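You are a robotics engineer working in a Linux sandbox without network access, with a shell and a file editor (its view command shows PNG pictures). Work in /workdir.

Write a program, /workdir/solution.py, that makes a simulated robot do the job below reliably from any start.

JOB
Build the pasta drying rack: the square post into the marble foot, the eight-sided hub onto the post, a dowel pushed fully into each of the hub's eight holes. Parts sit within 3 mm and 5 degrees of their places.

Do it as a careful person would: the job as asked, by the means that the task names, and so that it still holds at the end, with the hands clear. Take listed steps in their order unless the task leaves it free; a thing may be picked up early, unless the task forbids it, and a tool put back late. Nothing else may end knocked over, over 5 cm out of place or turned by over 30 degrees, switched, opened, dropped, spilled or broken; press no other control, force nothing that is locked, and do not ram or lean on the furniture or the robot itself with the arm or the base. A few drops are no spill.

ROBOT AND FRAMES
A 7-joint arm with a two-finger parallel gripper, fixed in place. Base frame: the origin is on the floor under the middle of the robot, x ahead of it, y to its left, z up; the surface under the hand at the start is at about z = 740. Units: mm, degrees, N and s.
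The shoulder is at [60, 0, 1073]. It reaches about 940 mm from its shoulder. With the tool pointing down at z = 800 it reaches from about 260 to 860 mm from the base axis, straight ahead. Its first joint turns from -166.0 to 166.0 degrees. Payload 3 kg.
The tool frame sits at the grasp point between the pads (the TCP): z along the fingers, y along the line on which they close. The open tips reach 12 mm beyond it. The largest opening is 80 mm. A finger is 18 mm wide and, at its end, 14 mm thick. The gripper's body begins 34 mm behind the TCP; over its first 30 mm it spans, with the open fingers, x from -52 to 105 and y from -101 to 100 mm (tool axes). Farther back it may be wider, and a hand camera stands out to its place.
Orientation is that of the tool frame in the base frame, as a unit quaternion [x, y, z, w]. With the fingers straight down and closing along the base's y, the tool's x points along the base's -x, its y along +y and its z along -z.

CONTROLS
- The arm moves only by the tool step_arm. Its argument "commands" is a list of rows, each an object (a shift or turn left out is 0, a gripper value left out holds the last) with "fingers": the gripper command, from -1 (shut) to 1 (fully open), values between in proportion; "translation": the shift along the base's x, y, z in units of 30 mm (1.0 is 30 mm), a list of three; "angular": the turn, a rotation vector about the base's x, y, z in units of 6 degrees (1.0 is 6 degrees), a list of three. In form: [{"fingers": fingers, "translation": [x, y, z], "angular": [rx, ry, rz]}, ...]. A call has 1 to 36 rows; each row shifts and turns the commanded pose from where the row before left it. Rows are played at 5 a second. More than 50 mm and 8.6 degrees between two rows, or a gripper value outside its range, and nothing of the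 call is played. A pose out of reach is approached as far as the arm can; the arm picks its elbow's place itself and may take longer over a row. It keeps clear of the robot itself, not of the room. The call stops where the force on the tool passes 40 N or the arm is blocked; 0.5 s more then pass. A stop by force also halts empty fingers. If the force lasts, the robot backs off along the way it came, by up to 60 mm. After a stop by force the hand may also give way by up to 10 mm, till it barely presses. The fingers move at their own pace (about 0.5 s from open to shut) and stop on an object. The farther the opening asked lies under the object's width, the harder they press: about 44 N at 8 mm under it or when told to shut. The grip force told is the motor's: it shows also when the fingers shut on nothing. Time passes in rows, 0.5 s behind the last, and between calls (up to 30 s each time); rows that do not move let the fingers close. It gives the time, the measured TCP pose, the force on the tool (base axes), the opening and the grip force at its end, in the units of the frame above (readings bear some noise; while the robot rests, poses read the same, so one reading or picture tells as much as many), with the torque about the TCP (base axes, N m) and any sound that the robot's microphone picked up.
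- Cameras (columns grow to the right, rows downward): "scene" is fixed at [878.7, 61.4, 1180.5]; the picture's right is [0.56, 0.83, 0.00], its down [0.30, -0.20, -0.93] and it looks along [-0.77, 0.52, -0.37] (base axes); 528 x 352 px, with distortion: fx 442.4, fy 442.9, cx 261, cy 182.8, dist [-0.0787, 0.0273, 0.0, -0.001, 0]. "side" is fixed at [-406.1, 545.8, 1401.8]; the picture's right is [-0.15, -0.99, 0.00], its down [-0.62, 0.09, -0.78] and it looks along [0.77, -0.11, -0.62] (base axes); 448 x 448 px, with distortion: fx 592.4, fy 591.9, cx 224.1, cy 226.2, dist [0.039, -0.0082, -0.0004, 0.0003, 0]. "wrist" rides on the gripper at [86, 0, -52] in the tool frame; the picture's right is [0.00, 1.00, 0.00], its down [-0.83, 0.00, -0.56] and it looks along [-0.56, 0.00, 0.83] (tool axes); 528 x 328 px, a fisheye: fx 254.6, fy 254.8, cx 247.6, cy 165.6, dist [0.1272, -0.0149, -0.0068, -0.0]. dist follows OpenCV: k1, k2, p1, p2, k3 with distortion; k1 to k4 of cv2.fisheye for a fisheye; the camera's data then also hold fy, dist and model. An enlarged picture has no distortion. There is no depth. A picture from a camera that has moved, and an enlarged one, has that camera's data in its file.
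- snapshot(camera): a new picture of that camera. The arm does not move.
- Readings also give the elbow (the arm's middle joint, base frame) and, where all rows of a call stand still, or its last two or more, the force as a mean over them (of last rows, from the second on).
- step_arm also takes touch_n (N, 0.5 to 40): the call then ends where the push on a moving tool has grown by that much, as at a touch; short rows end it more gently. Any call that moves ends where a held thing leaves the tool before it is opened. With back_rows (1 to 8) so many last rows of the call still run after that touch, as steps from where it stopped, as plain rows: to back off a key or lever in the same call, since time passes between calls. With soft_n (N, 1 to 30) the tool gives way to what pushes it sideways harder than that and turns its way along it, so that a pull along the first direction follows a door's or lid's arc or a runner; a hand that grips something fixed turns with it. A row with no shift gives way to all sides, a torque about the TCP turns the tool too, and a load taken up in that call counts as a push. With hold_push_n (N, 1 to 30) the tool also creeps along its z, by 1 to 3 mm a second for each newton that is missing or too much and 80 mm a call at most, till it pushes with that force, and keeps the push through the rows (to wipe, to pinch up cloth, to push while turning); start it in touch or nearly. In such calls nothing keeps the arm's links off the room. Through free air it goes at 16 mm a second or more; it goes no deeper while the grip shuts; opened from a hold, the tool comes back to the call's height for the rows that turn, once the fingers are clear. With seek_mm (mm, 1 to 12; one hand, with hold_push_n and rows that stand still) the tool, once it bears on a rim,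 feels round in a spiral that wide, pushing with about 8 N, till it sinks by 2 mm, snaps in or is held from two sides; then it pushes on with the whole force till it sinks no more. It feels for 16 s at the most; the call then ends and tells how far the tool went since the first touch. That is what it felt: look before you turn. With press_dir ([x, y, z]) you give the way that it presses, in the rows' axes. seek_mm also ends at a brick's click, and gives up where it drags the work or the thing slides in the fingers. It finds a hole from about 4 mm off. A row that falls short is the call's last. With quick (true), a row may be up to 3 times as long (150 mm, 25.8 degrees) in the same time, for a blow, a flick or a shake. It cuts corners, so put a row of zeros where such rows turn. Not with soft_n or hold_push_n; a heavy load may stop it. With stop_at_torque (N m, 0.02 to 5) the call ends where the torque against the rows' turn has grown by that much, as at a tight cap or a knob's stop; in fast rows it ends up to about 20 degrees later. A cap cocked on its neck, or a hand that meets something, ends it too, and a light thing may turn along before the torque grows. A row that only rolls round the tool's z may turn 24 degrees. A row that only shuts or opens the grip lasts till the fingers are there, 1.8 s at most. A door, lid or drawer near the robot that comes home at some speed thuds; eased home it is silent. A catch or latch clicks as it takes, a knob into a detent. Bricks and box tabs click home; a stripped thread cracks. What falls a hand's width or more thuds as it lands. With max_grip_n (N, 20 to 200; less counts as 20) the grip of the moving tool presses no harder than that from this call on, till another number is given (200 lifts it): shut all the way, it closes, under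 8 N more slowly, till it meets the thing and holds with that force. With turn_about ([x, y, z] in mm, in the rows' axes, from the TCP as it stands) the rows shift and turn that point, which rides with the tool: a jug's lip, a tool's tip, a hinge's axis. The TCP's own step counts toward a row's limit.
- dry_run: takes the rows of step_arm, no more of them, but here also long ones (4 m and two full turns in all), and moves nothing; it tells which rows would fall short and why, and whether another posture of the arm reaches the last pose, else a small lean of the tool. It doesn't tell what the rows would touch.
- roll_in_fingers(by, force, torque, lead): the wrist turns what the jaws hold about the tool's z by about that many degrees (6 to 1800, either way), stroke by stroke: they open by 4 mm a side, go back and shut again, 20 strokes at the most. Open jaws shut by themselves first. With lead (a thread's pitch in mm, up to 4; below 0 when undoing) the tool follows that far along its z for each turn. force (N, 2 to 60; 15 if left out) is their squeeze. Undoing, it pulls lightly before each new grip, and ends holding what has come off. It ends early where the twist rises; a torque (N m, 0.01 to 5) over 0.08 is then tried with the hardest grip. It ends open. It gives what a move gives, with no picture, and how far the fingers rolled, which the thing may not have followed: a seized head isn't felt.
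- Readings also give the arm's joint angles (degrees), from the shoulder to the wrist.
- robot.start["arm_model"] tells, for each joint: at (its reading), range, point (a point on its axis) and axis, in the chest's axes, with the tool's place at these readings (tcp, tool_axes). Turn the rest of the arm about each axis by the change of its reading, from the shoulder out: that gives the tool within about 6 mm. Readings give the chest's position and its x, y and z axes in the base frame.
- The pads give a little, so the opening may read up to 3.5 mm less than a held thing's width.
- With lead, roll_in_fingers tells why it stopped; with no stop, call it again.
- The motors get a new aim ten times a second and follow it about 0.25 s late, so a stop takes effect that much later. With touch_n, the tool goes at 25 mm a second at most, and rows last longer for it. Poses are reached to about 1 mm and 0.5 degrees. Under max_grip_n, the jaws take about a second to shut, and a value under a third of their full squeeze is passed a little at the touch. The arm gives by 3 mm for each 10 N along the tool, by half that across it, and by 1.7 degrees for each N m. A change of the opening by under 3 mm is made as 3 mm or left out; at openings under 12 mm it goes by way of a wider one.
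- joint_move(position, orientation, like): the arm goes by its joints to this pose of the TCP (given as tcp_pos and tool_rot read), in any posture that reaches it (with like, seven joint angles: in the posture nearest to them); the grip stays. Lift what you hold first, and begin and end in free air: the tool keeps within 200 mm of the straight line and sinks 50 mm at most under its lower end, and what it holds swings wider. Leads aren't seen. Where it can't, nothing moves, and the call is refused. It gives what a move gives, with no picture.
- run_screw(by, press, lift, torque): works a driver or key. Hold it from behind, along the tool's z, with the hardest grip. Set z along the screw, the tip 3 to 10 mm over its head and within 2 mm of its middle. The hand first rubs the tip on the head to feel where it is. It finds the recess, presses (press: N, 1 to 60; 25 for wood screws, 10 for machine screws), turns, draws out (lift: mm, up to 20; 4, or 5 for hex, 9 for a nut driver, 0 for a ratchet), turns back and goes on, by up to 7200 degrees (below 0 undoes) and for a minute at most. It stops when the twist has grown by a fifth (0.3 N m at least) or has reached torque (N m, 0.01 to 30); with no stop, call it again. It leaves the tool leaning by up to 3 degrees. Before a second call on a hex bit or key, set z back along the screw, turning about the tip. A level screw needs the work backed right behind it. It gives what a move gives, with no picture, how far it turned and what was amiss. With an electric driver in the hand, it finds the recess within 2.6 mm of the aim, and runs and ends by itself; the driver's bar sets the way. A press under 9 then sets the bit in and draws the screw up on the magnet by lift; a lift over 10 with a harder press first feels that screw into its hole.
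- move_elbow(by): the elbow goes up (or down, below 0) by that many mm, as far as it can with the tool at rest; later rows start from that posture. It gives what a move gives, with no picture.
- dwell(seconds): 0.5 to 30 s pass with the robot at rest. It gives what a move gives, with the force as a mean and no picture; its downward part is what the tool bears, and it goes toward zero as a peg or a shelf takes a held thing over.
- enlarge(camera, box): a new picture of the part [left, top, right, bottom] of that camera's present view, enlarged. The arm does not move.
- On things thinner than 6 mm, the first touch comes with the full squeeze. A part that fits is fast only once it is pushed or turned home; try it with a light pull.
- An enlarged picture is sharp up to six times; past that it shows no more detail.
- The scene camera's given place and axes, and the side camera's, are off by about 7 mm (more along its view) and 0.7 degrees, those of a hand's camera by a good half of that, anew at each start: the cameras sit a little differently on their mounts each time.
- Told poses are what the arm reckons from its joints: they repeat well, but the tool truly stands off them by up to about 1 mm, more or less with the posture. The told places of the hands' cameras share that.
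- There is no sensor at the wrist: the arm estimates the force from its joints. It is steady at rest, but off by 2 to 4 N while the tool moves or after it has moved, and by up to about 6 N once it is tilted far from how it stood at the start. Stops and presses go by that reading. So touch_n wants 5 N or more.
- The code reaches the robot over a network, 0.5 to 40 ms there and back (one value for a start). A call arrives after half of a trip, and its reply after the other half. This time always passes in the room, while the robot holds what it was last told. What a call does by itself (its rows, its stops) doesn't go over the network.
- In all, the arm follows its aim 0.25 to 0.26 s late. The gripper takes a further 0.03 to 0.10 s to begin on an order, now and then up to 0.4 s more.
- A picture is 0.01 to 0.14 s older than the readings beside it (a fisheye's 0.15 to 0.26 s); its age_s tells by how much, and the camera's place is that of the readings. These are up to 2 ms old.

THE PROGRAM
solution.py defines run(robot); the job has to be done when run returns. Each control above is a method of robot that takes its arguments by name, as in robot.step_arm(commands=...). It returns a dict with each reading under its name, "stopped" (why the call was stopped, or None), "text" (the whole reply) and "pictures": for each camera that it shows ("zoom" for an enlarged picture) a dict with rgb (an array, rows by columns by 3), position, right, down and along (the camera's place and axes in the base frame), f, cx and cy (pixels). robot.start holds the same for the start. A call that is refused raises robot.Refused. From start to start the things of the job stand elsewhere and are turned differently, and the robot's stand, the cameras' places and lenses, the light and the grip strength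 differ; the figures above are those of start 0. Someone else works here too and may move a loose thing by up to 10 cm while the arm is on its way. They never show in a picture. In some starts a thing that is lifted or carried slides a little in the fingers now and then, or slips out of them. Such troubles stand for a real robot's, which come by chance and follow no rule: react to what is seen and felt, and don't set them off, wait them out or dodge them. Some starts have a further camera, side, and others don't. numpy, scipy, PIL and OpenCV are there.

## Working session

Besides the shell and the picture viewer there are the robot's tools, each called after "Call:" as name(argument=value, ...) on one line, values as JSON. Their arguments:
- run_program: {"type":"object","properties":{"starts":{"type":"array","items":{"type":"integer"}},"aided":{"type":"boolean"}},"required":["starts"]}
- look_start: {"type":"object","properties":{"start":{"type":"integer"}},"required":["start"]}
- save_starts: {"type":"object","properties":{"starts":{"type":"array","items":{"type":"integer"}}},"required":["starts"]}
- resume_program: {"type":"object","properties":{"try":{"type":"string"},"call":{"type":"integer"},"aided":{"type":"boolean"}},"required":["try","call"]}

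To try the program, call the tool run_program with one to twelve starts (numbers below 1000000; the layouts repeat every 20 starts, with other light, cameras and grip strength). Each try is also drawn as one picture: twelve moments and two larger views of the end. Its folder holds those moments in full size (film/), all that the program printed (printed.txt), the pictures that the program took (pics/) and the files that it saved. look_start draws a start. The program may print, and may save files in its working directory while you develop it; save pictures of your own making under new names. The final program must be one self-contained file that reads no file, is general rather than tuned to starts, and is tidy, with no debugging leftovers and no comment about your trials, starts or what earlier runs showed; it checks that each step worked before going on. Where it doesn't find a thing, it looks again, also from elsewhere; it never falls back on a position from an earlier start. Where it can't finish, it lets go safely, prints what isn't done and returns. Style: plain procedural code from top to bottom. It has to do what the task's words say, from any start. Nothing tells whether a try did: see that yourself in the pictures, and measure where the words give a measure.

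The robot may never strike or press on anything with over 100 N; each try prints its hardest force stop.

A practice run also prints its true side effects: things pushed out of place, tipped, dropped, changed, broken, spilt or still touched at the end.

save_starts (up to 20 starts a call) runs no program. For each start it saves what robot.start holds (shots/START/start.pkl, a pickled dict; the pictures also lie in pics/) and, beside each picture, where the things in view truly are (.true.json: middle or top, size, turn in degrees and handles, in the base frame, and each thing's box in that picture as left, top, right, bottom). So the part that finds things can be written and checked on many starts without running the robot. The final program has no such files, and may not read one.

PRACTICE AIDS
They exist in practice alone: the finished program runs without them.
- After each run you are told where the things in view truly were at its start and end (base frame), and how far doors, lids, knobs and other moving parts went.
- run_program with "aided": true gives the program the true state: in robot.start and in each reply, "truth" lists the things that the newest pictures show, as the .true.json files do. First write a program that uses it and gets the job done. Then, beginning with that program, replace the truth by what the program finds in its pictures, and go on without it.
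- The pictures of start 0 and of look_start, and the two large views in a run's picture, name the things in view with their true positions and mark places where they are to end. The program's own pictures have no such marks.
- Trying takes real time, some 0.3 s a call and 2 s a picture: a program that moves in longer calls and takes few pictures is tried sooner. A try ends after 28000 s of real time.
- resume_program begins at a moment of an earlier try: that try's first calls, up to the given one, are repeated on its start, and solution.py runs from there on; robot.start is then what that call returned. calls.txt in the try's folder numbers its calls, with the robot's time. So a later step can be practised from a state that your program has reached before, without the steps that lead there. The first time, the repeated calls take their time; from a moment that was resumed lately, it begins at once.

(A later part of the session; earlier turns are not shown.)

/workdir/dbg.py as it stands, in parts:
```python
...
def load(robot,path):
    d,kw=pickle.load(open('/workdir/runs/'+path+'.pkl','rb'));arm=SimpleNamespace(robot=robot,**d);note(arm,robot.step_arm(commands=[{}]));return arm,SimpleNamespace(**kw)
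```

```bash
cd /workdir; cat src/30_vision.py; cat src/40_calib.py; cat dbg.py; cat mk.sh
```

```text
# ---------------------------------------------------------------- pictures

def make_view(picture, mount_error):
    """A picture with its camera's pose, corrected by the error of the camera's mount."""
    told = pose(picture["position"], np.column_stack([picture["right"], picture["down"], picture["along"]]))
    rgb = picture["rgb"].astype(np.float32)
    return SimpleNamespace(
        told=told, camera=told @ mount_error, rgb=rgb, smooth=cv2.GaussianBlur(rgb, (0, 0), 0.9),
        focal=np.array([picture["f"], picture.get("fy", picture["f"])]),
        centre=np.array([picture["cx"], picture["cy"]]), size=np.array(rgb.shape[1::-1]),
        model=picture.get("model"), dist=picture.get("dist"), blockers=[])


def project(view, points):
    c = (np.asarray(points, float) - view.camera[:3, 3]) @ view.camera[:3, :3]
    k = view.dist
    if view.model == "fisheye":
        r = np.maximum(np.linalg.norm(c[..., :2], axis=-1, keepdims=True), 1e-9)
        t = np.minimum(np.arctan2(r, c[..., 2:]), 1.45)
        flat = c[..., :2] / r * t * (1 + t ** 2 * (k[0] + t ** 2 * (k[1] + t ** 2 * (k[2] + t ** 2 * k[3]))))
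    else:
        flat = c[..., :2] / np.maximum(c[..., 2:], 1e-3)
        if view.model == "radial":
            r2 = np.minimum((flat ** 2).sum(-1, keepdims=True), 1.0)
            flat = flat * (1 + r2 * (k[0] + r2 * k[1]))
    return flat * view.focal + view.centre


def in_picture(view, pixels, margin=3):
    return ((pixels > margin) & (pixels < view.size - 1 - margin)).all(-1)


def sample(image, pixels):
    pixels = np.clip(pixels, -1e4, 1e4).astype(np.float32)
    return cv2.remap(image, pixels[..., 0], pixels[..., 1], cv2.INTER_LINEAR, borderMode=cv2.BORDER_REPLICATE)


def unblocked(eye, points, blockers):
    """Which points the eye sees past the blockers, each a rod given by its two ends and its radius."""
    free = np.ones(len(points), bool)
    length = np.linalg.norm(points - eye, axis=1)
    ray = (points - eye) / length[:, None]
    for a, b, radius in blockers:
        count = int(np.linalg.norm(b - a) / radius * 2) + 2
        beads = np.linspace(a, b, count) - eye
        along = ray @ beads.T
        near = (beads ** 2).sum(1) - along ** 2 < radius ** 2
        free &= ~(near & (along > 0) & (along < length[:, None])).any(1)
    return free


# ---------------------------------------------------------------- the parts' edges

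def line_edge(a, b, count):
    points = np.linspace(a, b, count + 2)[1:-1]
    return points, np.tile(unit(np.subtract(b, a)), (count, 1))


def polygon_edge(sides, half, z, count):
    """Points, tangents and outward normals of a level regular polygon."""
    normals = np.repeat([heading(360 * i / sides) for i in range(sides)], count, 0)
    tangents = np.cross(Z, normals)
    along = np.tile(np.linspace(-0.8, 0.8, count), sides)[:, None] * half * np.tan(np.pi / sides)
    return normals * half + tangents * along + Z * z, tangents, normals


def circle_edge(middle, u, v, radius, count):
    a = np.arange(count)[:, None] * 2 * np.pi / count
    normals = np.cos(a) * u + np.sin(a) * v
    return middle + radius * normals, np.cos(a) * v - np.sin(a) * u, normals


def facing(eye, edge):
    """The cosine under which the eye sees the face at each point of an edge."""
    return (unit(eye - edge[0]) * edge[2]).sum(1)


def pick(edge, chosen):
    return edge[0][chosen], edge[1][chosen]


def join(edges):
    return np.vstack([e[0] for e in edges]), np.vstack([e[1] for e in edges])


def foot_edges(eye):
    top = polygon_edge(4, COLLAR_HALF - 0.25, COLLAR_TOP, 10)
    base = polygon_edge(4, COLLAR_HALF - 0.25, MARBLE_TOP, 5)
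    rim = circle_edge(Z * (MARBLE_TOP - 1.0), X, Y, FOOT_RADIUS - 0.6, 48)
    return join([polygon_edge(4, SOCKET_HALF, COLLAR_TOP, 14), pick(top, facing(eye, top) < -0.05),
                 pick(base, facing(eye, base) > 0.15), pick(rim, facing(eye, rim) < -0.2)])


def hub_edges(eye):
    top = polygon_edge(8, HUB_HALF - 0.1, HUB_TOP - 0.1, 10)
    under = polygon_edge(8, HUB_HALF - 0.1, HUB_UNDERSIDE + 0.3, 6)
    knob = [(Z * (HUB_TOP + 4), Z * (KNOB_TOP - 8), KNOB_RADIUS + 2)]
    side = facing(eye, top)
    edges = [pick(top, ((side < -0.03) | (side > 0.25)) & unblocked(eye, top[0], knob)),
             pick(under, facing(eye, under) > 0.15), circle_edge(Z * KNOB_TOP, X, Y, KNOB_RADIUS - 3.0, 20)]
    for k in range(8):
        out = heading(45 * k)
        middle = out * HUB_HALF + Z * HOLE_HEIGHT
        if unit(eye - middle) @ out > 0.45:
            edges.append(circle_edge(middle, np.cross(Z, out), Z, HOLE_RADIUS, 14))
    return join(edges)


def post_edges(eye):
    """The outline of the post, whose edges are slightly rounded."""
    rounding = 1.2
    half = np.array([POST_HALF, POST_HALF, POST_LENGTH / 2])
    edges = []
    for i, j, k, count in ((0, 1, 2, 60), (0, 2, 1, 10), (1, 2, 0, 10)):
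        for si, sj in ((1, 1), (1, -1), (-1, 1), (-1, -1)):
            if (si * eye[i] > half[i]) != (sj * eye[j] > half[j]):
                corner = np.zeros(3)
                corner[[i, j]] = si * (half[i] - rounding), sj * (half[j] - rounding)
                along = np.eye(3)[k]
                out = unit(np.cross(along, eye - corner))
                corner = corner + out * rounding * np.sign(out @ corner)
                edges.append(line_edge(corner - along * (half[k] - 1), corner + along * (half[k] - 1), count))
    return join(edges)


def dowel_edges(eye):
    """The outline of a dowel, whose ends are chamfered."""
    chamfer = 1.5
    half = DOWEL_LENGTH / 2
    toward, across = level(eye), np.cross(Z, level(eye))
    lean = min(DOWEL_RADIUS / np.hypot(eye[0], eye[1]), 0.9)
    edges = []
    for s in (1, -1):
        side = DOWEL_RADIUS * (lean * toward + s * np.sqrt(1 - lean ** 2) * across)
        edges.append(line_edge(side - Z * (half - 2), side + Z * (half - 2), 50))
        height = s * eye[2] - half
        rim = circle_edge(Z * s * half, toward, across, DOWEL_RADIUS - chamfer, 24)
        if height > 0:
            edges.append(pick(rim, rim[2] @ toward < -0.3))
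        elif -height < np.hypot(eye[0], eye[1]):
            edges.append(pick(rim, rim[2] @ toward > 0.3))
    return join(edges)


# ---------------------------------------------------------------- fitting edges

def expected_edges(view, model, T):
    """The model's edge points that the view should show: in the base frame, in pixels, and their normals."""
    eye = view.camera[:3, 3]
    points, tangents = model(place(inverse(T), eye))
    points, tangents = place(T, points), tangents @ T[:3, :3].T
    pixels = project(view, points)
    shown = in_picture(view, pixels) & unblocked(eye, points, view.blockers)
    normals = unit(project(view, points + 0.1 * tangents) - pixels)[:, ::-1] * [1, -1]
    return points[shown], pixels[shown], normals[shown]


def match_edges(view, model, T, reach):
    """Looks for the strongest edge within reach (mm) of each expected edge point."""
    points, pixels, normals = expected_edges(view, model, T)
    if len(points) == 0:
        return None
    scale = view.focal[0] / np.linalg.norm(points - view.camera[:3, 3], axis=1)
    span = np.maximum(reach * scale, 2.0)[:, None]
    steps = np.arange(-np.ceil(span.max()) - 1, np.ceil(span.max()) + 1.1, 0.5)
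    line = pixels[:, None] + normals[:, None] * steps[:, None]
    sideways = (normals[:, ::-1] * [1, -1])[:, None]
    profile = sum(sample(view.smooth, line + k * sideways) for k in (-1.5, 0, 1.5)) / 3
    slope = np.linalg.norm(profile[:, 2:] - profile[:, :-2], axis=2)
    steps = steps[1:-1]
    peaks = (slope[:, 1:-1] >= slope[:, :-2]) & (slope[:, 1:-1] > slope[:, 2:]) & (abs(steps[1:-1]) <= span)
    weight = np.sqrt(slope[:, 1:-1]) * peaks * np.exp(-0.5 * (steps[1:-1] / span) ** 2)
    best = weight.argmax(1) + 1
    a, b, c = (slope[np.arange(len(points)), best + k] for k in (-1, 0, 1))
    offset = steps[best] + 0.5 * np.clip(0.5 * (a - c) / np.minimum(a - 2 * b + c, -1e-6), -1, 1)
    found = (weight.max(1) > 0) & (b > 3.0)
    return SimpleNamespace(view=view, points=points, normals=normals, scale=scale, offset=offset, found=found,
                           pixels=pixels + offset[:, None] * normals)


def fit(views, model, start, shift_sd, turn_sd, reaches=(3.0, 2.0, 1.2, 0.7, 0.5), pivot=(0, 0, 0)):
    """The pose near start at which the model's edges lie on the pictures' edges, and the share that do.

    shift_sd and turn_sd tell how far it may differ from start along and about the part's own axes.
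    """
    sd = np.r_[np.broadcast_to(shift_sd, 3), np.broadcast_to(turn_sd, 3)].astype(float)
    pivot = np.array(pivot, float)

    def moved(x):
        return start @ pose(x[:3] + pivot, turn(x[3:])) @ pose(-pivot)

    x = np.zeros(6)
    for reach in reaches:
        matches = [m for m in (match_edges(v, model, moved(x), reach) for v in views) if m]
        if sum(m.found.sum() for m in matches) < 12:
            return start, 0.0
        local = [place(inverse(moved(x)), m.points[m.found]) for m in matches]
        noise = np.concatenate([np.maximum(0.35, 0.2 * reach * m.scale[m.found]) for m in matches])

        def misses(x):
            T = moved(x)
            return np.concatenate([((project(m.view, place(T, p)) - m.pixels[m.found]) * m.normals[m.found]).sum(1)
                                   for m, p in zip(matches, local)]) / noise

        for _ in range(4):
            r = misses(x)
            J = np.column_stack([(misses(x + 0.01 * e) - r) / 0.01 for e in np.eye(6)])
            w = 0.1 / (1 + (r / 2) ** 2) ** 2
            x = x - np.linalg.solve(J.T @ (J * w[:, None]) + np.diag(sd ** -2), J.T @ (w * r) + x / sd ** 2)
    return moved(x), agreement(views, model, moved(x))


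def agreement(views, model, T, tolerance=0.3):
    """The share of the expected edge points that have an edge within the tolerance (mm, or 0.7 pixels)."""
    matches = [m for m in (match_edges(v, model, T, 3 * tolerance) for v in views) if m]
    hits = sum((m.found & (abs(m.offset) < np.maximum(0.7, tolerance * m.scale))).sum() for m in matches)
    return hits / max(sum(len(m.points) for m in matches), 30)


def best_shift(view, model, guesses, reach, step):
    """Slides each guessed pose over a level grid and gives the one whose edges match the picture best."""
    scale = view.focal[0] / np.linalg.norm(guesses[0][:3, 3] - view.camera[:3, 3])
    blur = max(0.9, 0.6 * step * scale)
    soft = cv2.GaussianBlur(np.sqrt(view.rgb + 10), (0, 0), blur)
    dx, dy = (cv2.Sobel(soft, -1, *d, scale=blur / 8) for d in ((1, 0), (0, 1)))
    tensor = np.dstack([(dx * dx).sum(2), (dx * dy).sum(2), (dy * dy).sum(2)])
    ticks = np.arange(-reach, reach + 0.1, step)
    grid = np.array([(a, b, 0) for a in ticks for b in ticks])
    best, best_score = guesses[0], -1.0
    for T in guesses:
        points, _, normals = expected_edges(view, model, T)
        if len(points) < 30:
            continue
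        g = sample(tensor, project(view, points[::2] + grid[:, None]))
        nx, ny = normals[::2].T
        across = g[..., 0] * nx ** 2 + 2 * g[..., 1] * nx * ny + g[..., 2] * ny ** 2
        total = g[..., 0] + g[..., 2] + 1e-9
        scores = ((across / total) ** 4 * np.sqrt(total / (total + 0.3))).mean(1)
        if scores.max() > best_score:
            best, best_score = shifted(T, grid[scores.argmax()]), scores.max()
    return best, best_score


# ---------------------------------------------------------------- finding parts

MAP_STEP = 2.0


def top_map(view, middle, radius, z):
    """The picture laid onto the level plane at height z: its colours, where they are known, and the points."""
    ticks = np.arange(-radius, radius + 0.1, MAP_STEP)
    gx, gy = np.meshgrid(middle[0] + ticks, middle[1] + ticks)
    points = np.dstack([gx, gy, np.full_like(gx, z)])
    pixels = project(view, points)
    known = in_picture(view, pixels, 1)
    known[known] = unblocked(view.camera[:3, 3], points[known], view.blockers)
    return sample(view.smooth, pixels), known, points


def strongest(score, count, spacing):
    """The cells of the highest separate peaks."""
    score = score.astype(np.float32)
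    cells = []
    for _ in range(count):
        row, column = np.unravel_index(score.argmax(), score.shape)
        if score[row, column] <= 0:
            break
        cells.append((row, column))
        cv2.circle(score, (int(column), int(row)), int(spacing / MAP_STEP), 0, -1)
    return cells


def find_block(view, model, middle, radius, floor):
    """Finds the foot or the hub among the brown blobs. Gives its pose and how well its edges match."""
    size, height, period = (COLLAR_HALF, 45.0, 90) if model is foot_edges else (HUB_HALF, HUB_TOP, 45)
    colours, known, points = top_map(view, middle, radius, floor + height)
    red, green, blue = np.log(colours + 12).transpose(2, 0, 1)
    brown = (np.clip(np.minimum(red - green, 2 * (green - blue)), 0, 0.45) * known).astype(np.float32)
    blobs = (cv2.GaussianBlur(brown, (0, 0), 0.6 * size / MAP_STEP)
             - cv2.GaussianBlur(brown, (0, 0), 1.5 * size / MAP_STEP))
    best, best_quality = None, 0.0
    for cell in strongest(blobs - 0.03, 4, 60):
        spot = np.r_[points[cell][:2], floor]
        T, _ = best_shift(view, model, [upright(spot, yaw) for yaw in np.arange(0, period, 7.5)], 15, 2.5)
        T, quality = fit([view], model, T, (10, 10, 6), (0.5, 0.5, 8))
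        if quality > best_quality:
            best, best_quality = T, quality
    return best, best_quality


def find_bars(view, middle, radius, z, length, width, count):
    """Poses of level, light wooden bars of about this size, the clearest first."""
    colours, known, points = top_map(view, middle, radius, z)
    if known.sum() < 100:
        return []
    wood = ((colours[..., 0] - colours[..., 2]) / np.median(colours[known].mean(1))).astype(np.float32)
    side = wood.shape[0]
    flank, cells = int(round((0.75 * width + 5) / MAP_STEP)), int(length / MAP_STEP) | 1
    best, best_angle = np.zeros_like(wood), np.zeros_like(wood)
    for angle in np.arange(0, 180, 2.5):
        M = cv2.getRotationMatrix2D(((side - 1) / 2, (side - 1) / 2), angle, 1)
        valid = cv2.warpAffine(known.astype(np.float32), M, (side, side))
        patch = cv2.blur(cv2.warpAffine(wood, M, (side, side)), (3, max(1, int(width / 4)) | 1))
        ridge = patch - np.maximum(np.roll(patch, flank, 0), np.roll(patch, -flank, 0))
        ridge = valid * np.tanh(np.maximum(ridge, 0) / 0.25)
        beyond = cv2.blur(ridge, (7, 1))
        beyond = np.roll(beyond, cells // 2 + 5, 1) + np.roll(beyond, -(cells // 2 + 5), 1)
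        score = cv2.blur(ridge, (cells, 1), borderType=cv2.BORDER_CONSTANT) - 0.2 * beyond
        score = cv2.warpAffine(score, M, (side, side), flags=cv2.INTER_LINEAR | cv2.WARP_INVERSE_MAP)
        best_angle[score > best] = angle
        best = np.maximum(best, score)
    bars = []
    while len(bars) < count and best.max() > 0.4:
        cell = np.unravel_index(best.argmax(), best.shape)
        bars.append(pose(points[cell], axes(heading(best_angle[cell]), Z)))
        parallel = abs(wrap(best_angle - best_angle[cell], 180)) < 20
        best[(distance_to_segment(points, *ends(bars[-1], 1.3 * length)) < width) & parallel] = 0
    return bars


# ---------------------------------------------------------------- the camera's mount

def outline(T, model, eye):
    return place(T, model(place(inverse(T), eye))[0])


def ring_of(T, radius, heights):
    return place(T, [heading(a) * radius + Z * z for a in range(0, 360, 45) for z in heights])


def solve_mount(views, foot):
    """The mount's error and the foot's pose that best explain all views, and each view's misfit (mm)."""
    error = inverse(views[0].told) @ views[0].camera
    count = len(views)
    x = np.r_[error[:3, 3], rotvec(error[:3, :3]), foot[:3, 3], azimuth(foot[:3, 0]), np.zeros(3 * count)]
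    matches = [match_edges(v, foot_edges, v.foot, 0.5) for v in views]
    local = [place(inverse(v.foot), m.points[m.found]) for v, m in zip(views, matches)]

    def misses(x):
        parts = [x[:3] / [4, 4, 8], x[3:6] / 0.6, [(x[8] - TABLE) / 3], x[10:] / 0.25]
        for k, (m, points) in enumerate(zip(matches, local)):
            m.view.camera = m.view.told @ pose(x[:3], turn(x[3:6]))
            pixels = project(m.view, place(upright(x[6:9] + x[10 + 3 * k:13 + 3 * k], x[9]), points))
            miss = ((pixels - m.pixels[m.found]) * m.normals[m.found]).sum(1)
            parts.append(np.arcsinh(miss))
        return np.concatenate(parts)

    x = least_squares(misses, x, max_nfev=40).x
    misses(x)
    return pose(x[:3], turn(x[3:6])), upright(x[6:9], x[9]), np.linalg.norm(x[10:].reshape(-1, 3), axis=1)


import pickle
np.set_printoptions(precision=2,suppress=True,linewidth=200)
NPIC=[0]
def draw(view,items,name):
    im=view.rgb.astype(np.uint8)[...,::-1].copy()
    for model,T in items:
        for u in expected_edges(view,model,T)[1]: cv2.circle(im,tuple(np.round(u*8).astype(int)),8,(0,255,0),-1,cv2.LINE_AA,3)
    NPIC[0]+=1;cv2.imwrite('d%03d_%s.png'%(NPIC[0],name),im)
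def show(T): return '%s %s'%(T[:3,3],rotvec(T[:3,:3]))
def tell(arm,tag,st=None): print(tag,arm.text.split('\n')[0],'tcp',arm.tcp[:3,3],'err',*difference(arm.aim,arm.tcp),'F',arm.force,'op',arm.opening,'q',arm.joints.round(),st or '')
def scene_zoom(arm,P,rad,cam='scene'):
    v=make_view(arm.robot.start['pictures'][cam] if cam in arm.robot.start['pictures'] else arm.robot.snapshot(camera=cam)['pictures'][cam],np.eye(4));u=project(v,P);h=rad*v.focal[0]/np.linalg.norm(P-v.camera[:3,3])
    try: return make_view(arm.robot.enlarge(camera=cam,box=[int(max(0,u[0]-h)),int(max(0,u[1]-h)),int(min(v.size[0],u[0]+h)),int(min(v.size[1],u[1]+h))])['pictures']['zoom'],np.eye(4))
    except Exception as e: print('zoom refused',e)
def save(arm,name,**kw):
    d={k:v for k,v in vars(arm).items() if k!='robot'};pickle.dump((d,kw),open(name+'.pkl','wb'))
def load(robot,path):
    d,kw=pickle.load(open('/workdir/runs/'+path+'.pkl','rb'));arm=SimpleNamespace(robot=robot,**d);note(arm,robot.step_arm(commands=[{}]));return arm,SimpleNamespace(**kw)
#!/bin/bash
cat src/[1-8]*.py dbg.py "$@" > solution.py; python3 -m py_compile solution.py
```

```bash
cd /workdir; cat exp1.py; echo ------; cat exp2.py; echo ------; cat exp3.py; echo ------; cat exp4.py; echo -----; cat feas.py; cat rect.py; cat mont.py; tail -5 runs/009_start0/calls.txt; ls runs/009_start0; nproc; free -g
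```

```text
def run(robot):
    arm=connect(robot)
    foot=upright([235,615,740],-129.5)
    inward=azimuth(arm.points[0]-foot[:3,3])
    views=[]
    for side,tilt,roll,dist,raised in ((0,0,0,190,0),(-70,0,0,150,-10),(-70,-20,20,150,10),(0,25,0,150,0),(60,0,-20,150,10),(120,0,0,170,-10),(180,-15,0,150,0)):
        T=looking_at(arm,place(foot,Z*50),hanging(inward+side,tilt,roll),dist,raised)
        q=postures(arm,T);print(side,T[:3,3],stretch_left(arm,T),q)
        if not q: continue
        tell(arm,'look',glide(arm,T))
        v=close_view(arm,ring_of(foot,30,(30,55)),22)
        v.foot,quality=find_block(v,foot_edges,foot[:3,3],80,740)
        v.foot,quality=fit([v],foot_edges,v.foot,5,1,(1,.6,.4));print(show(v.foot),quality)
        views.append(v)
    arm.mount_error,foot,mis=solve_mount(views,foot);print('mount',show(arm.mount_error),'foot',show(foot),mis)
    pickle.dump((views,arm.mount_error,foot),open('cal.pkl','wb'))
    post=pose([430,652,752],axes(heading(131),Z))
    T=looking_at(arm,post[:3,3],hanging(221,0),300);tell(arm,'p',glide(arm,shifted(arm.aim,Z*80)));q=postures(arm,T)[0];print(q);tell(arm,'jump',jump(arm,T,q));print(show(T));tell(arm,'g',glide(arm,T))
    v=close_view(arm,ends(post,240),30)
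    post,quality=fit([v],post_edges,post,(.5,4,4),(2,.2,.5),(4,3,2,1,.6));print('post',show(post),azimuth(post[:3,2]),quality);draw(v,[(post_edges,post)],'post')
    ax=post[:3,2];out=np.cross(ax,Z)
    R=turn(-ax*18)@turn(out*20)@axes(-Z,-ax);print(R[:,2]@out)
    G=pose(post[:3,3]+ax*20,R);G=G@pose(-Z*11)
    q=postures(arm,G@pose(-Z*70));print(q)
    set_fingers(arm,44)
    tell(arm,'jump',jump(arm,G@pose(-Z*70),q[0]))
    tell(arm,'pre',glide(arm,G@pose(-Z*70)))
    draw(wide_view(arm),[(post_edges,post)],'pre')
    tell(arm,'down',glide(arm,G,10,touch_n=10))
    set_fingers(arm,0);tell(arm,'grip');print(arm.text)
    held=inverse(arm.tcp)@post
    def inhand(tag):
        nonlocal held
        P=arm.tcp@held
        v=close_view(arm,place(P,np.linspace([0,0,-120],[0,0,120],25)),22)
        P2,quality=fit([v],post_edges,P,(3,3,3),(2,2,15),(3,2,1,.5,.3));print(tag,'change',show(inverse(P)@P2),quality,arm.opening);draw(v,[(post_edges,P2)],tag)
        held=inverse(v.tcp)@P2
    inhand('gripped')
    tell(arm,'lift',glide(arm,G@pose(-Z*60),15));inhand('lifted')
    scene_zoom(arm,arm.tcp[:3,3],60,'side')
    robot.dwell(seconds=10);inhand('later')
    tell(arm,'up',glide(arm,shifted(arm.aim,-out*200+Z*230)));inhand('up')
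    wide_view(arm)
    pickle.dump((arm.mount_error,foot,held,arm.aim),open('state.pkl','wb'))
------
def run(robot):
    print(list(robot.start))
    st=pickle.load(open('/workdir/shots/0/start.pkl','rb'))
    arm=connect(SimpleNamespace(start=st));arm.robot=robot
    arm.mount_error,foot,held,arm.aim=pickle.load(open('/workdir/runs/006_start0/state.pkl','rb'))
    note(arm,robot.step_arm(commands=[{}]))
    a=held[:3,2].copy();a[1]=0;p=held[:3,3]*[1,0,1]
    held=pose(p,axes(a,Y))
    def inhand(tag):
        nonlocal held
        P=arm.tcp@held
        v=close_view(arm,place(P,np.linspace([0,0,0],[0,0,120],25)),16)
        P2,quality=fit([v],post_edges,P,(.5,4,4),(2,.5,1),(4,3,2,1,.5,.3),pivot=(0,0,20));held=inverse(v.tcp)@P2
        print(tag,'held',held[:3,3],held[:3,2],held[:3,0],'tip',place(held,Z*120),quality,arm.opening);draw(v,[(post_edges,P2)],tag)
    inhand('a')
    best=[]
    for k in range(4):
        P=pose(place(foot,Z*(55+120+30)),axes(-Z,heading(azimuth(foot[:3,0])+90*k)))
        T=P@inverse(held)
        for q in postures(arm,T): print(k,T[:3,2],q,joint_room(arm,q),chain(arm,q)[1][4]);best.append((joint_room(arm,q)+50*(T[:3,2]@level(foot[:3,3])),P,q))
    _,P,q=max(best,key=lambda b:b[0])
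    tell(arm,'jump',jump(arm,shifted(P,Z*60)@inverse(held),q))
    inhand('b')
    tell(arm,'g',glide(arm,shifted(P,-Z*20)@inverse(held),15))
    inhand('c')
    settle(arm,shifted(P,-Z*25)@inverse(held),place(held,[Z*120]));tell(arm,'settled')
    wide_view(arm);close_view(arm,ring_of(foot,30,(30,55)),10)
    scene_zoom(arm,place(foot,Z*55),40);scene_zoom(arm,place(foot,Z*55),40,'side')
    save(arm,'s',foot=foot,held=held,P=P)
    for k in range(10):
        s=glide(arm,shifted(arm.aim,-Z*5),3,touch_n=8);tell(arm,'down',s);print('tip',place(inverse(foot)@arm.tcp@held,Z*120))
        if s: break
    scene_zoom(arm,place(foot,Z*55),40);scene_zoom(arm,place(foot,Z*55),40,'side')
------
def run(robot):
    st=pickle.load(open('/workdir/shots/0/start.pkl','rb'))
    arm=connect(SimpleNamespace(start=st));arm.robot=robot
    arm.mount_error,foot,held,arm.aim=pickle.load(open('/workdir/runs/006_start0/state.pkl','rb'))
    note(arm,robot.step_arm(commands=[{}]));arm.aim=arm.tcp
    s=glide(arm,shifted(arm.aim,-Z*12),2,touch_n=8);tell(arm,'down',s)
    scene_zoom(arm,place(foot,Z*55),30,'side')
    r=robot.step_arm(commands=[{}]*5,hold_push_n=15,seek_mm=5,press_dir=[0,0,-1]);note(arm,r);print(r['text'])
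    scene_zoom(arm,place(foot,Z*55),30,'side');wide_view(arm)
    arm.aim=arm.tcp
    r=robot.step_arm(commands=[{}]*15,hold_push_n=20,press_dir=[0,0,-1]);note(arm,r);print(r['text'])
    scene_zoom(arm,place(foot,Z*55),30,'side')
------
def run(robot):
    st=pickle.load(open('/workdir/shots/0/start.pkl','rb'))
    arm=connect(SimpleNamespace(start=st));arm.robot=robot
    arm.mount_error,foot,held,arm.aim=pickle.load(open('/workdir/runs/006_start0/state.pkl','rb'))
    note(arm,robot.step_arm(commands=[{}]));arm.aim=arm.tcp
    set_fingers(arm,50);tell(arm,'open')
    tell(arm,'back',glide(arm,arm.aim@pose(-Z*70),20))
    tell(arm,'up',glide(arm,shifted(arm.aim,Z*200)))
    hub=upright([97,535.8,740.3],43)
    inward=azimuth(arm.points[0]-hub[:3,3])
    T=looking_at(arm,place(hub,Z*40),hanging(inward,15),230);q=postures(arm,T)[0]
    tell(arm,'jump',jump(arm,shifted(T,Z*150),q));set_fingers(arm,60);tell(arm,'look',glide(arm,T))
    v=close_view(arm,ring_of(hub,43,(0,52,78)),12)
    hub,quality=fit([v],hub_edges,hub,(3,3,1),(.1,.1,3));print('hub',show(hub),quality);draw(v,[(hub_edges,hub)],'hublow')
    G=pose(place(hub,Z*66),hanging(inward))
    tell(arm,'pre',glide(arm,shifted(G,Z*45)))
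    v=close_view(arm,ring_of(hub,43,(28,52,78)),8)
    hub,quality=fit([v],hub_edges,hub,(3,3,1),(.1,.1,3));print('hub',show(hub),quality);draw(v,[(hub_edges,hub)],'hub')
    G=pose(place(hub,Z*66),hanging(inward))
    tell(arm,'down',glide(arm,G,10,touch_n=10));set_fingers(arm,0);tell(arm,'grip')
    held=inverse(arm.tcp)@hub
    def inhand(tag):
        nonlocal held
        P=arm.tcp@held
        v=close_view(arm,ring_of(P,43,(28,52)),6)
        P2,quality=fit([v],hub_edges,P,2,2,pivot=Z*66);held=inverse(v.tcp)@P2
        print(tag,'held',held[:3,3],'knob',place(held,Z*66),held[:3,2],azimuth(held[:3,0]),quality,arm.opening);draw(v,[(hub_edges,P2)],tag)
    inhand('grip')
    tell(arm,'lift',glide(arm,shifted(arm.aim,Z*340)));inhand('lift')
    post=foot@pose(Z*130)
    yaw=azimuth((arm.tcp@held)[:3,0]);yaw+=wrap(azimuth(foot[:3,0])-yaw,90)
    T=upright(place(post,Z*135),yaw)@inverse(held)
    tell(arm,'over',glide(arm,shifted(T,-T[:3,0]*60)))
    v=close_view(arm,ring_of(post,17,(120,60)),12)
    post,quality=fit([v],post_edges,post,(.3,.3,.7),(1,1,.5),(4,3,2,1,.5),pivot=-Z*100);print('post top',place(post,Z*120),post[:3,2],azimuth(post[:3,0]),quality);draw(v,[(post_edges,post)],'post')
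    inhand('over')
    T=post@pose(Z*124);T=turned(T,post[:3,2]*90*round((yaw-azimuth(T[:3,0]))/90),T[:3,3])@inverse(held)
    tell(arm,'over',glide(arm,shifted(T,Z*10),20));glide(arm,T);settle(arm,T,place(held,[Z*0]));tell(arm,'settled')
    scene_zoom(arm,place(post,Z*130),50)
    save(arm,'s',foot=foot,held=held,post=post)
    s=glide(arm,shifted(arm.aim,-Z*36),3,touch_n=8);tell(arm,'down',s);print('in',place(inverse(post)@arm.tcp@held,Z*0))
    scene_zoom(arm,place(post,Z*130),50)
    r=robot.step_arm(commands=[{}]*5,hold_push_n=15,seek_mm=5,press_dir=[0,0,-1]);note(arm,r);print(r['text'][-420:]);print('in',place(inverse(post)@arm.tcp@held,Z*0))
    arm.aim=arm.tcp
    r=robot.step_arm(commands=[{}]*15,hold_push_n=20,press_dir=[0,0,-1]);note(arm,r);tell(arm,'push');print('in',place(inverse(post)@arm.tcp@held,Z*0))
    inhand('pushed');hub=arm.tcp@held
    arm.aim=arm.tcp;set_fingers(arm,50);glide(arm,shifted(arm.aim,Z*60),20)
    v=close_view(arm,ring_of(hub,43,(28,52,78)),8)
    hub,quality=fit([v],hub_edges,hub,3,2);print('hub',show(hub),quality);draw(v,[(hub_edges,hub)],'hub')
    scene_zoom(arm,place(post,Z*130),50)
    save(arm,'e',foot=foot,hub=hub,post=post)
-----
import pickle,numpy as np
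from rect import truth
from scipy.spatial.transform import Rotation as Rot
U=np.array([1,1,0])/2**.5;V=np.array([-1,1,0])/2**.5;Z=np.array([0,0,1.]);SH=np.array([60,0,1073.])
def margin(p,R):
    d=SH-(p-207*R[:,2]);h=d@R[:,2];rho=np.sqrt(d@d-h*h);return 719.4-np.hypot(rho-88,h)
def grid(x,y,z): return np.array(np.meshgrid(x,y,z)).reshape(3,-1).T
H=np.vstack([grid([-20,0,20],np.linspace(-95,95,20),[-34.5]),grid([-22,0,22],[-102,102],[-42,-60,-80]),grid([-30,30],[-90,-40,0,40,90],[-105,-70]),grid([-52,-32],[-16,16],[-46,-83]),
 np.array([[x,y,z] for x,z in((76,-62),(97,-49),(110,-69),(90,-83)) for y in(-13,13)])]+[np.array([[50*np.cos(a),50*np.sin(a),z] for a in np.arange(12)*np.pi/6]) for z in(-120,-150,-180,-210,-240,-270,-300)])
pans={4:(540,-230),8:(490,-230),9:(640,-180),10:(540,-180),14:(590,-130),18:(640,-130),19:(640,-280)}
for i in range(20):
    t=truth(i)
    if 'whey pan' in t: o=np.array(t['whey pan'][0]['centre']);pu,pv=o@U,o@V
    else:
        pu,pv=pans[i]
    f=np.array(t['marble foot'][0]['centre']);P=np.array(t['square post'][0]['centre']);ya=np.radians(t['square post'][0]['yaw'])
    dc=np.mean([d['centre'] for d in t['dowel']],0);da=np.radians(t['dowel'][0]['yaw'])
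    ax=-np.array([np.cos(ya),np.sin(ya),0]);n=np.cross(ax,Z)
    def clear(W):
        r=np.hypot(*(W-f)[:,:2].T);z=W[:,2]
        c=[z-740,np.maximum(r-80,z-770),np.maximum(r-28,z-795)]
        d=W-dc;c.append(np.maximum(np.maximum(abs(d@[np.cos(da),np.sin(da),0])-135,abs(d@[-np.sin(da),np.cos(da),0])-80),z-765))
        d=W-P;c.append(np.maximum(np.maximum(abs(d@ax)-120,abs(d@n)-12),z-764))
        u,v=W@U-pu,W@V-pv
        c.append(np.maximum(np.maximum(263-u,z-1001),(v-139-(z-740)*.571)*.868))
        c.append(np.maximum(np.maximum(345-u,z-940),v-315))
        return np.min(c)
    out=[]
    for b in(0,5,10,15,20,25):
        best=(-999,)
        for s in range(-100,101,10):
            for a in range(-30,31,10):
                for side in(1,-1):
                    R0=np.column_stack([side*ax,np.cross(-Z,side*ax),-Z])
                    R=Rot.from_rotvec(-ax*np.radians(b)).as_matrix()@Rot.from_rotvec(n*np.radians(a)).as_matrix()@R0
                    if R[:,2]@n<-1e-6: raise
                    p=P+s*ax+[0,0,6];m=margin(p,R)
                    if m>best[0] and clear(H@R.T+p)>5: best=(round(m),s,a,side)
        out.append(best)
    print(i,'post u,v',round(P@U-pu),round(P@V-pv),'foot',round(f@U-pu),round(f@V-pv),out)
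import pickle,numpy as np,cv2,json,sys
from base import px
def truth(i):
    d={}
    for c in('scene','wrist','side'):
        for t in json.load(open(f'shots/{i}/pics/000_{c}.true.json'))['things']:
            l=d.setdefault(t['name'],[])
            if not any(x['centre']==t['centre'] for x in l): l.append(t)
    return d
if __name__=='__main__':
  U=np.array([1,1,0])/2**.5;V=np.array([-1,1,0])/2**.5
  ims=[]
  for i in (0,6,9,2):
    s=pickle.load(open(f'shots/{i}/start.pkl','rb'));t=truth(i)
    o=np.array(t['whey pan'][0]['centre']) if 'whey pan' in t else np.array([615,360,0]);o[2]=0
    u,v=np.meshgrid(np.arange(-150,650,1.5),np.arange(-200,650,1.5))
    P=o+u.reshape(-1,1)*U+v.reshape(-1,1)*V+[0,0,740]
    c=s['pictures']['wrist'];q=px(c,P).astype(np.float32).reshape(*u.shape,2)
    im=cv2.remap(c['rgb'],q[...,0],q[...,1],cv2.INTER_LINEAR)[::-1,:,::-1].copy()
    for k in range(-100,650,100):
        cv2.line(im,(int((k+150)/1.5),0),(int((k+150)/1.5),600),(0,255,0),1);cv2.line(im,(0,int((650-k)/1.5)),(600,int((650-k)/1.5)),(0,255,0),1)
        cv2.putText(im,str(k),(int((k+150)/1.5),12),0,.4,(0,0,255));cv2.putText(im,str(k),(0,int((650-k)/1.5)),0,.4,(0,0,255))
    ims.append(im)
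  cv2.imwrite('tmp/a.png',np.vstack([np.hstack(ims[:2]),np.hstack(ims[2:])]))
  for i in range(20):
    t=truth(i)
    if 'whey pan' in t:
        o=np.array(t['whey pan'][0]['centre']);print(i,'pan',round(o@U),round(o@V),[(n,round((np.array(t[n][0]['centre'])-o)@U),round((np.array(t[n][0]['centre'])-o)@V)) for n in('square post','marble foot','eight-sided hub','dowel rest') if n in t])
import sys,cv2,numpy as np
out,cols=sys.argv[1],int(sys.argv[2]); fs=sys.argv[3:]
import os
sc=float(os.environ.get('SC',1))
ims=[cv2.imread(f) for f in fs]
ims=[cv2.resize(i,None,fx=sc,fy=sc,interpolation=cv2.INTER_AREA) for i in ims]
H=max(i.shape[0] for i in ims);W=max(i.shape[1] for i in ims)
M=np.zeros((H*((len(ims)+cols-1)//cols),W*cols,3),np.uint8)
for k,im in enumerate(ims):
    cv2.putText(im,os.path.basename(fs[k])[:-4],(3,14),0,0.5,(0,0,255),1)
    M[k//cols*H:k//cols*H+im.shape[0],k%cols*W:k%cols*W+im.shape[1]]=im
cv2.imwrite(out,M)
97 134.5 s step_arm
98 136.1 s step_arm
99 136.1 s enlarge
100 136.1 s snapshot
101 136.1 s enlarge
calls.txt
d001_hublow.png
d002_hub.png
d003_grip.png
d004_lift.png
d005_post.png
d006_over.png
d007_pushed.png
d008_hub.png
e.pkl
film
film.png
pics
printed.txt
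s.pkl
solution.py
2
               total        used        free      shared  buff/cache   available
Mem:               3           0           3           0           0           3
Swap:              0           0           0
```

View /workdir/runs/009_start0/film.png

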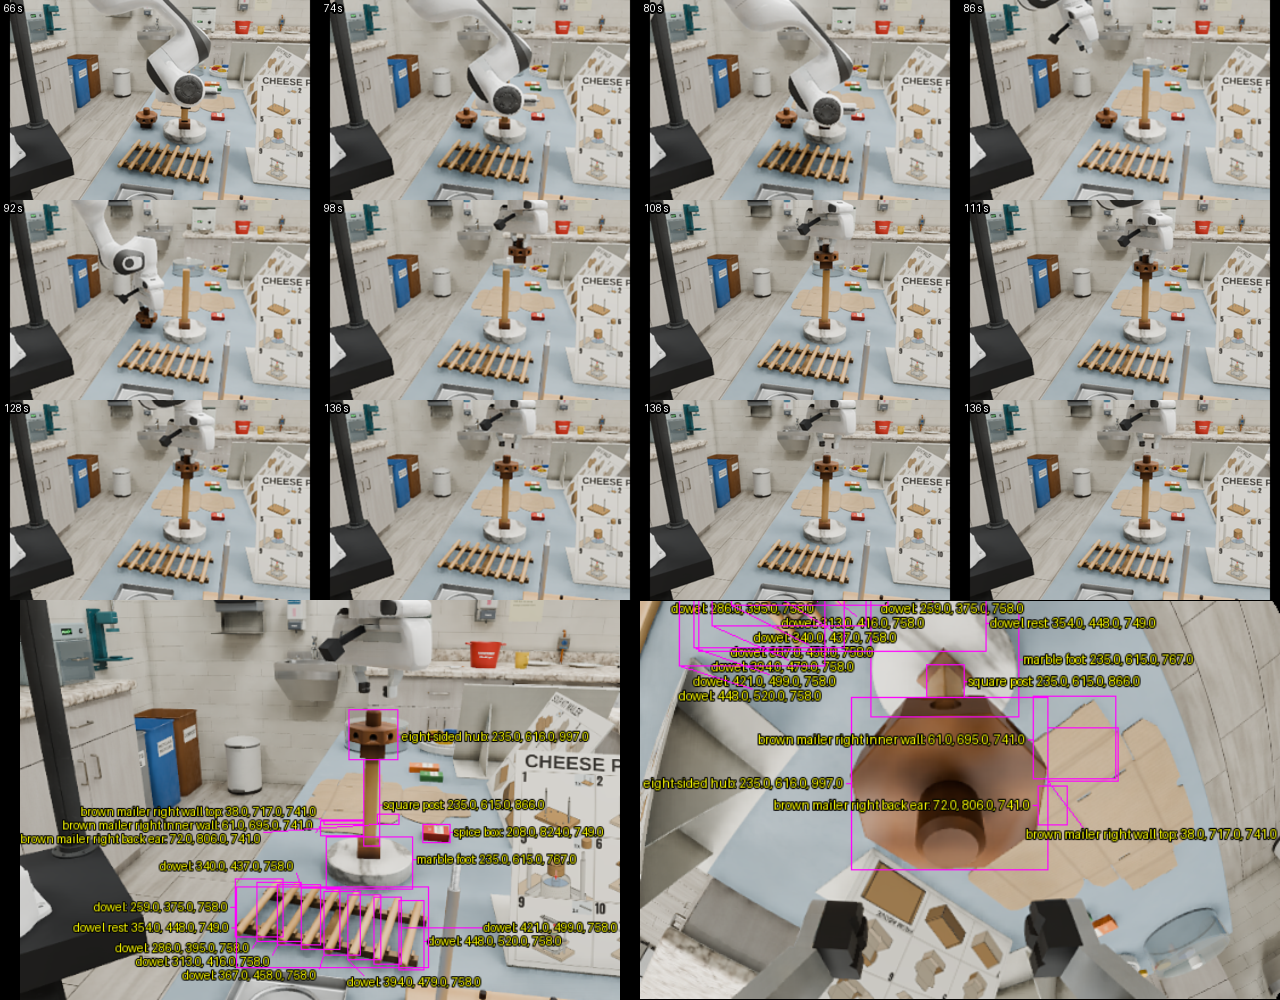

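```bash
cd /workdir; python3 mont.py tmp/a.png 4 runs/009_start0/d00*.png; cat runs/009_start0/printed.txt | cut -c1-260 | head -60; python3 - <<'E'
import json
d=json.load(open('/workdir/shots/0/pics/000_scene.true.json'))
print(d.keys())
for t in d['things']:
    if any(k in t['name'] for k in('dowel','hub','post','foot')): print(t)
E
```

```text
open t: 80.2 tcp [245.4 607.9 853.5] err [ 0.1  0.1 -0.2] [ 0.05  0.05 -0.18] F [-0.8 -2.4 -1.2] op 49.6 q [ 53.  39.   6. 108.  83.  67.  36.] 
back t: 81.7 tcp [297.4 565.  875.5] err [ 1.25 -0.83 -1.7 ] [ 0.05  0.05 -0.18] F [-1.3 -2.6 -1.1] op 49.6 q [ 48.  35.   3. 110.  78.  72.  36.] 
up t: 83.5 tcp [ 297.2  564.1 1074.8] err [ 1.05 -1.73 -2.4 ] [-0.04  0.08 -0.12] F [ 0.  -2.6 -0.7] op 49.6 q [ 46.  14.   4. 113.  73.  78.  55.] 
jump t: 85.9 tcp [  91.1  459.2 1053.3] err [0. 0. 0.] [0. 0. 0.] F [ 0.8 -0.8 -0.4] op 49.6 q [ 84. -21.   2. 148.   1.  37.  -1.] 
look t: 88.5 tcp [ 92.2 459.2 902.4] err [ 0.53  0.03 -0.43] [-0.2   0.08 -0.27] F [ 0.9  0.  -0.1] op 59.5 q [ 82.  -0.   4. 154.   0.  11.  -0.] 
hub [ 96.41 534.97 740.61] [-0.06  0.03 43.12] 0.9672131147540983
pre t: 89.9 tcp [ 97.3 535.2 851. ] err [ 0.87  0.15 -0.61] [-0.16  0.01 -0.33] F [ 0.2 -0.2  0.7] op 59.5 q [ 82.  19.   4. 130.  -2.  31.   2.] 
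hub [ 97.32 535.55 741.16] [-0.12  0.05 43.16] 0.9615384615384616
down t: 92.5 tcp [ 97.4 535.2 806.2] err [ 0.08 -0.5  -0.96] [-0.16  0.01 -0.33] F [ 1.2 -0.3  0.1] op 59.5 q [ 84.  25.   2. 129.  -2.  26.   2.] 
grip t: 93.8 tcp [ 97.4 535.2 806.2] err [ 0.08 -0.5  -0.96] [-0.16  0.01 -0.33] F [ 1.1 -0.4  0.4] op 26.0 q [ 84.  25.   2. 129.  -2.  26.   2.] 
grip held [ 0.04 -0.45 64.98] knob [-0.08 -0.17 -1.02] [-0.  0. -1.] -137.45777452723948 0.9125 26.0
lift t: 96.4 tcp [  98.3  535.7 1147.3] err [0.98 0.   0.14] [-0.24  0.09 -0.33] F [-0.7 -0.4 -1.6] op 26.0 q [ 79.  -4.   6. 112.   1.  72.  -0.] 
lift held [ 0.39 -0.24 65.21] knob [-0.55 -0.28 -0.78] [-0.01 -0.   -1.  ] -137.55922967094574 0.775 26.0
over t: 98.3 tcp [ 233.1  673.5 1070.6] err [ 1.33 -0.46 -0.82] [ 0.07  0.11 -0.31] F [ 0.6 -1.4 -0.9] op 26.0 q [ 76.  26.  -1.  82.   1.  71. -17.] 
post top [234.75 612.81 990.2 ] [-0.   -0.01  1.  ] 50.194872643252566 0.56875
over held [ 0.46 -0.22 65.23] knob [-0.62 -0.24 -0.76] [-0.02 -0.   -1.  ] -137.55715965883005 0.7777777777777778 26.0
over t: 100.0 tcp [ 234.7  610.9 1069.3] err [ 0.5  -0.85 -0.12] [-0.32  0.27 -0.04] F [-0.2  0.  -1.7] op 26.0 q [ 74.  15.  -1. 100.   0.  65. -19.] 
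settled t: 108.2 tcp [ 234.1  611.7 1059.9] err [ 0.31 -0.68 -0.  ] [-0.3  -0.09 -0.29] F [ 0.7 -0.4 -1.8] op 26.0 q [ 74.  15.  -0. 101.   0.  63. -19.] 
down t: 111.4 tcp [ 234.2  612.1 1024.3] err [ 0.41 -0.28  0.4 ] [-0.3  -0.09 -0.29] F [ 0.7 -1.   1.9] op 26.0 q [ 74.  17.   0. 103.   0.  59. -19.] 
in [-0.1   0.18 88.88]
, -4.1, 7.0]
mean force: [2.25, -0.72, 6.65]
torque: [-0.25, 0.14, -0.03]
opening: 26.0
grip_force: 44.0
joint angles: [72.5, 17.9, 1.6, 101.8, -0.1, 59.3, -18.3]
elbow: [110.9, 168.1, 1348.1]
joints allow a turn about the tool's z of: [140.0, -200.0]
the tool went since the first touch: [1.4, 4.7, -0.2]
chest position: [-0.3, -0.5, 1073.0]
chest axes: [[1.0, 0.0, 0.0001], [0.0, 1.0, 0.0002], [-0.0001, -0.0002, 1.0]]
in [ 4.1   2.33 88.74]
push t: 131.9 tcp [ 235.9  617.8 1023.9] err [ 0.2  1.  -0.3] [ 0.24 -0.07 -0.16] F [-3.  -5.  19.3] op 26.0 q [ 72.  18.   2. 102.   0.  59. -18.] 
in [ 5.26  2.92 88.44]
pushed held [ 3.37 -0.21 64.97] knob [-0.32 -0.21 -0.93] [-0.06 -0.   -1.  ] -137.91746798038076 0.7647058823529411 26.0
hub [235.25 613.12 958.79] [-0.42  0.23 50.13] 0.9487179487179487
dict_keys(['time_s', 'things'])
{'name': 'marble foot', 'centre': [235.0, 616.0, 767.0], 'size': [160.0, 160.0, 55.0], 'yaw': -130.0, 'tilt': 0, 'foot_top_z': [740.0, 795.0], 'box': [269, 208, 345, 254]}
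{'name': 'square post', 'centre': [430.0, 653.0, 752.0], 'size': [24.0, 24.0, 240.0], 'yaw': -49.0, 'tilt': 90, 'foot_top_z': [740.0, 764.0], 'box': [381, 231, 397, 311]}
{'name': 'eight-sided hub', 'centre': [97.0, 537.0, 779.0], 'size': [80.0, 80.0, 78.0], 'yaw': 43.0, 'tilt': 0, 'foot_top_z': [740.0, 818.0], 'box': [221, 188, 259, 227]}
{'name': 'dowel', 'centre': [259.0, 375.0, 758.0], 'size': [12.0, 12.0, 160.0], 'yaw': 38.0, 'tilt': 90, 'foot_top_z': [751.0, 765.0], 'box': [189, 245, 231, 296]}
{'name': 'dowel', 'centre': [286.0, 395.0, 758.0], 'size': [12.0, 12.0, 160.0], 'yaw': 38.0, 'tilt': 90, 'foot_top_z': [751.0, 765.0], 'box': [208, 248, 247, 300]}
{'name': 'dowel', 'centre': [313.0, 416.0, 758.0], 'size': [12.0, 12.0, 160.0], 'yaw': 38.0, 'tilt': 90, 'foot_top_z': [751.0, 765.0], 'box': [226, 250, 264, 303]}
{'name': 'dowel', 'centre': [340.0, 437.0, 758.0], 'size': [12.0, 12.0, 160.0], 'yaw': 38.0, 'tilt': 90, 'foot_top_z': [751.0, 765.0], 'box': [247, 253, 281, 307]}
{'name': 'dowel', 'centre': [367.0, 458.0, 758.0], 'size': [12.0, 12.0, 160.0], 'yaw': 38.0, 'tilt': 90, 'foot_top_z': [751.0, 765.0], 'box': [267, 256, 299, 312]}
{'name': 'dowel', 'centre': [394.0, 479.0, 758.0], 'size': [12.0, 12.0, 160.0], 'yaw': 38.0, 'tilt': 90, 'foot_top_z': [751.0, 765.0], 'box': [288, 259, 317, 316]}
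{'name': 'dowel', 'centre': [421.0, 499.0, 758.0], 'size': [12.0, 12.0, 160.0], 'yaw': 38.0, 'tilt': 90, 'foot_top_z': [751.0, 765.0], 'box': [311, 261, 335, 320]}
{'name': 'dowel', 'centre': [448.0, 520.0, 758.0], 'size': [12.0, 12.0, 160.0], 'yaw': 38.0, 'tilt': 90, 'foot_top_z': [751.0, 765.0], 'box': [333, 264, 355, 325]}
{'name': 'dowel rest', 'centre': [354.0, 448.0, 749.0], 'size': [112.0, 270.0, 19.0], 'yaw': -52.0, 'tilt': 0, 'foot_top_z': [740.0, 759.0], 'box': [190, 252, 359, 323]}
```

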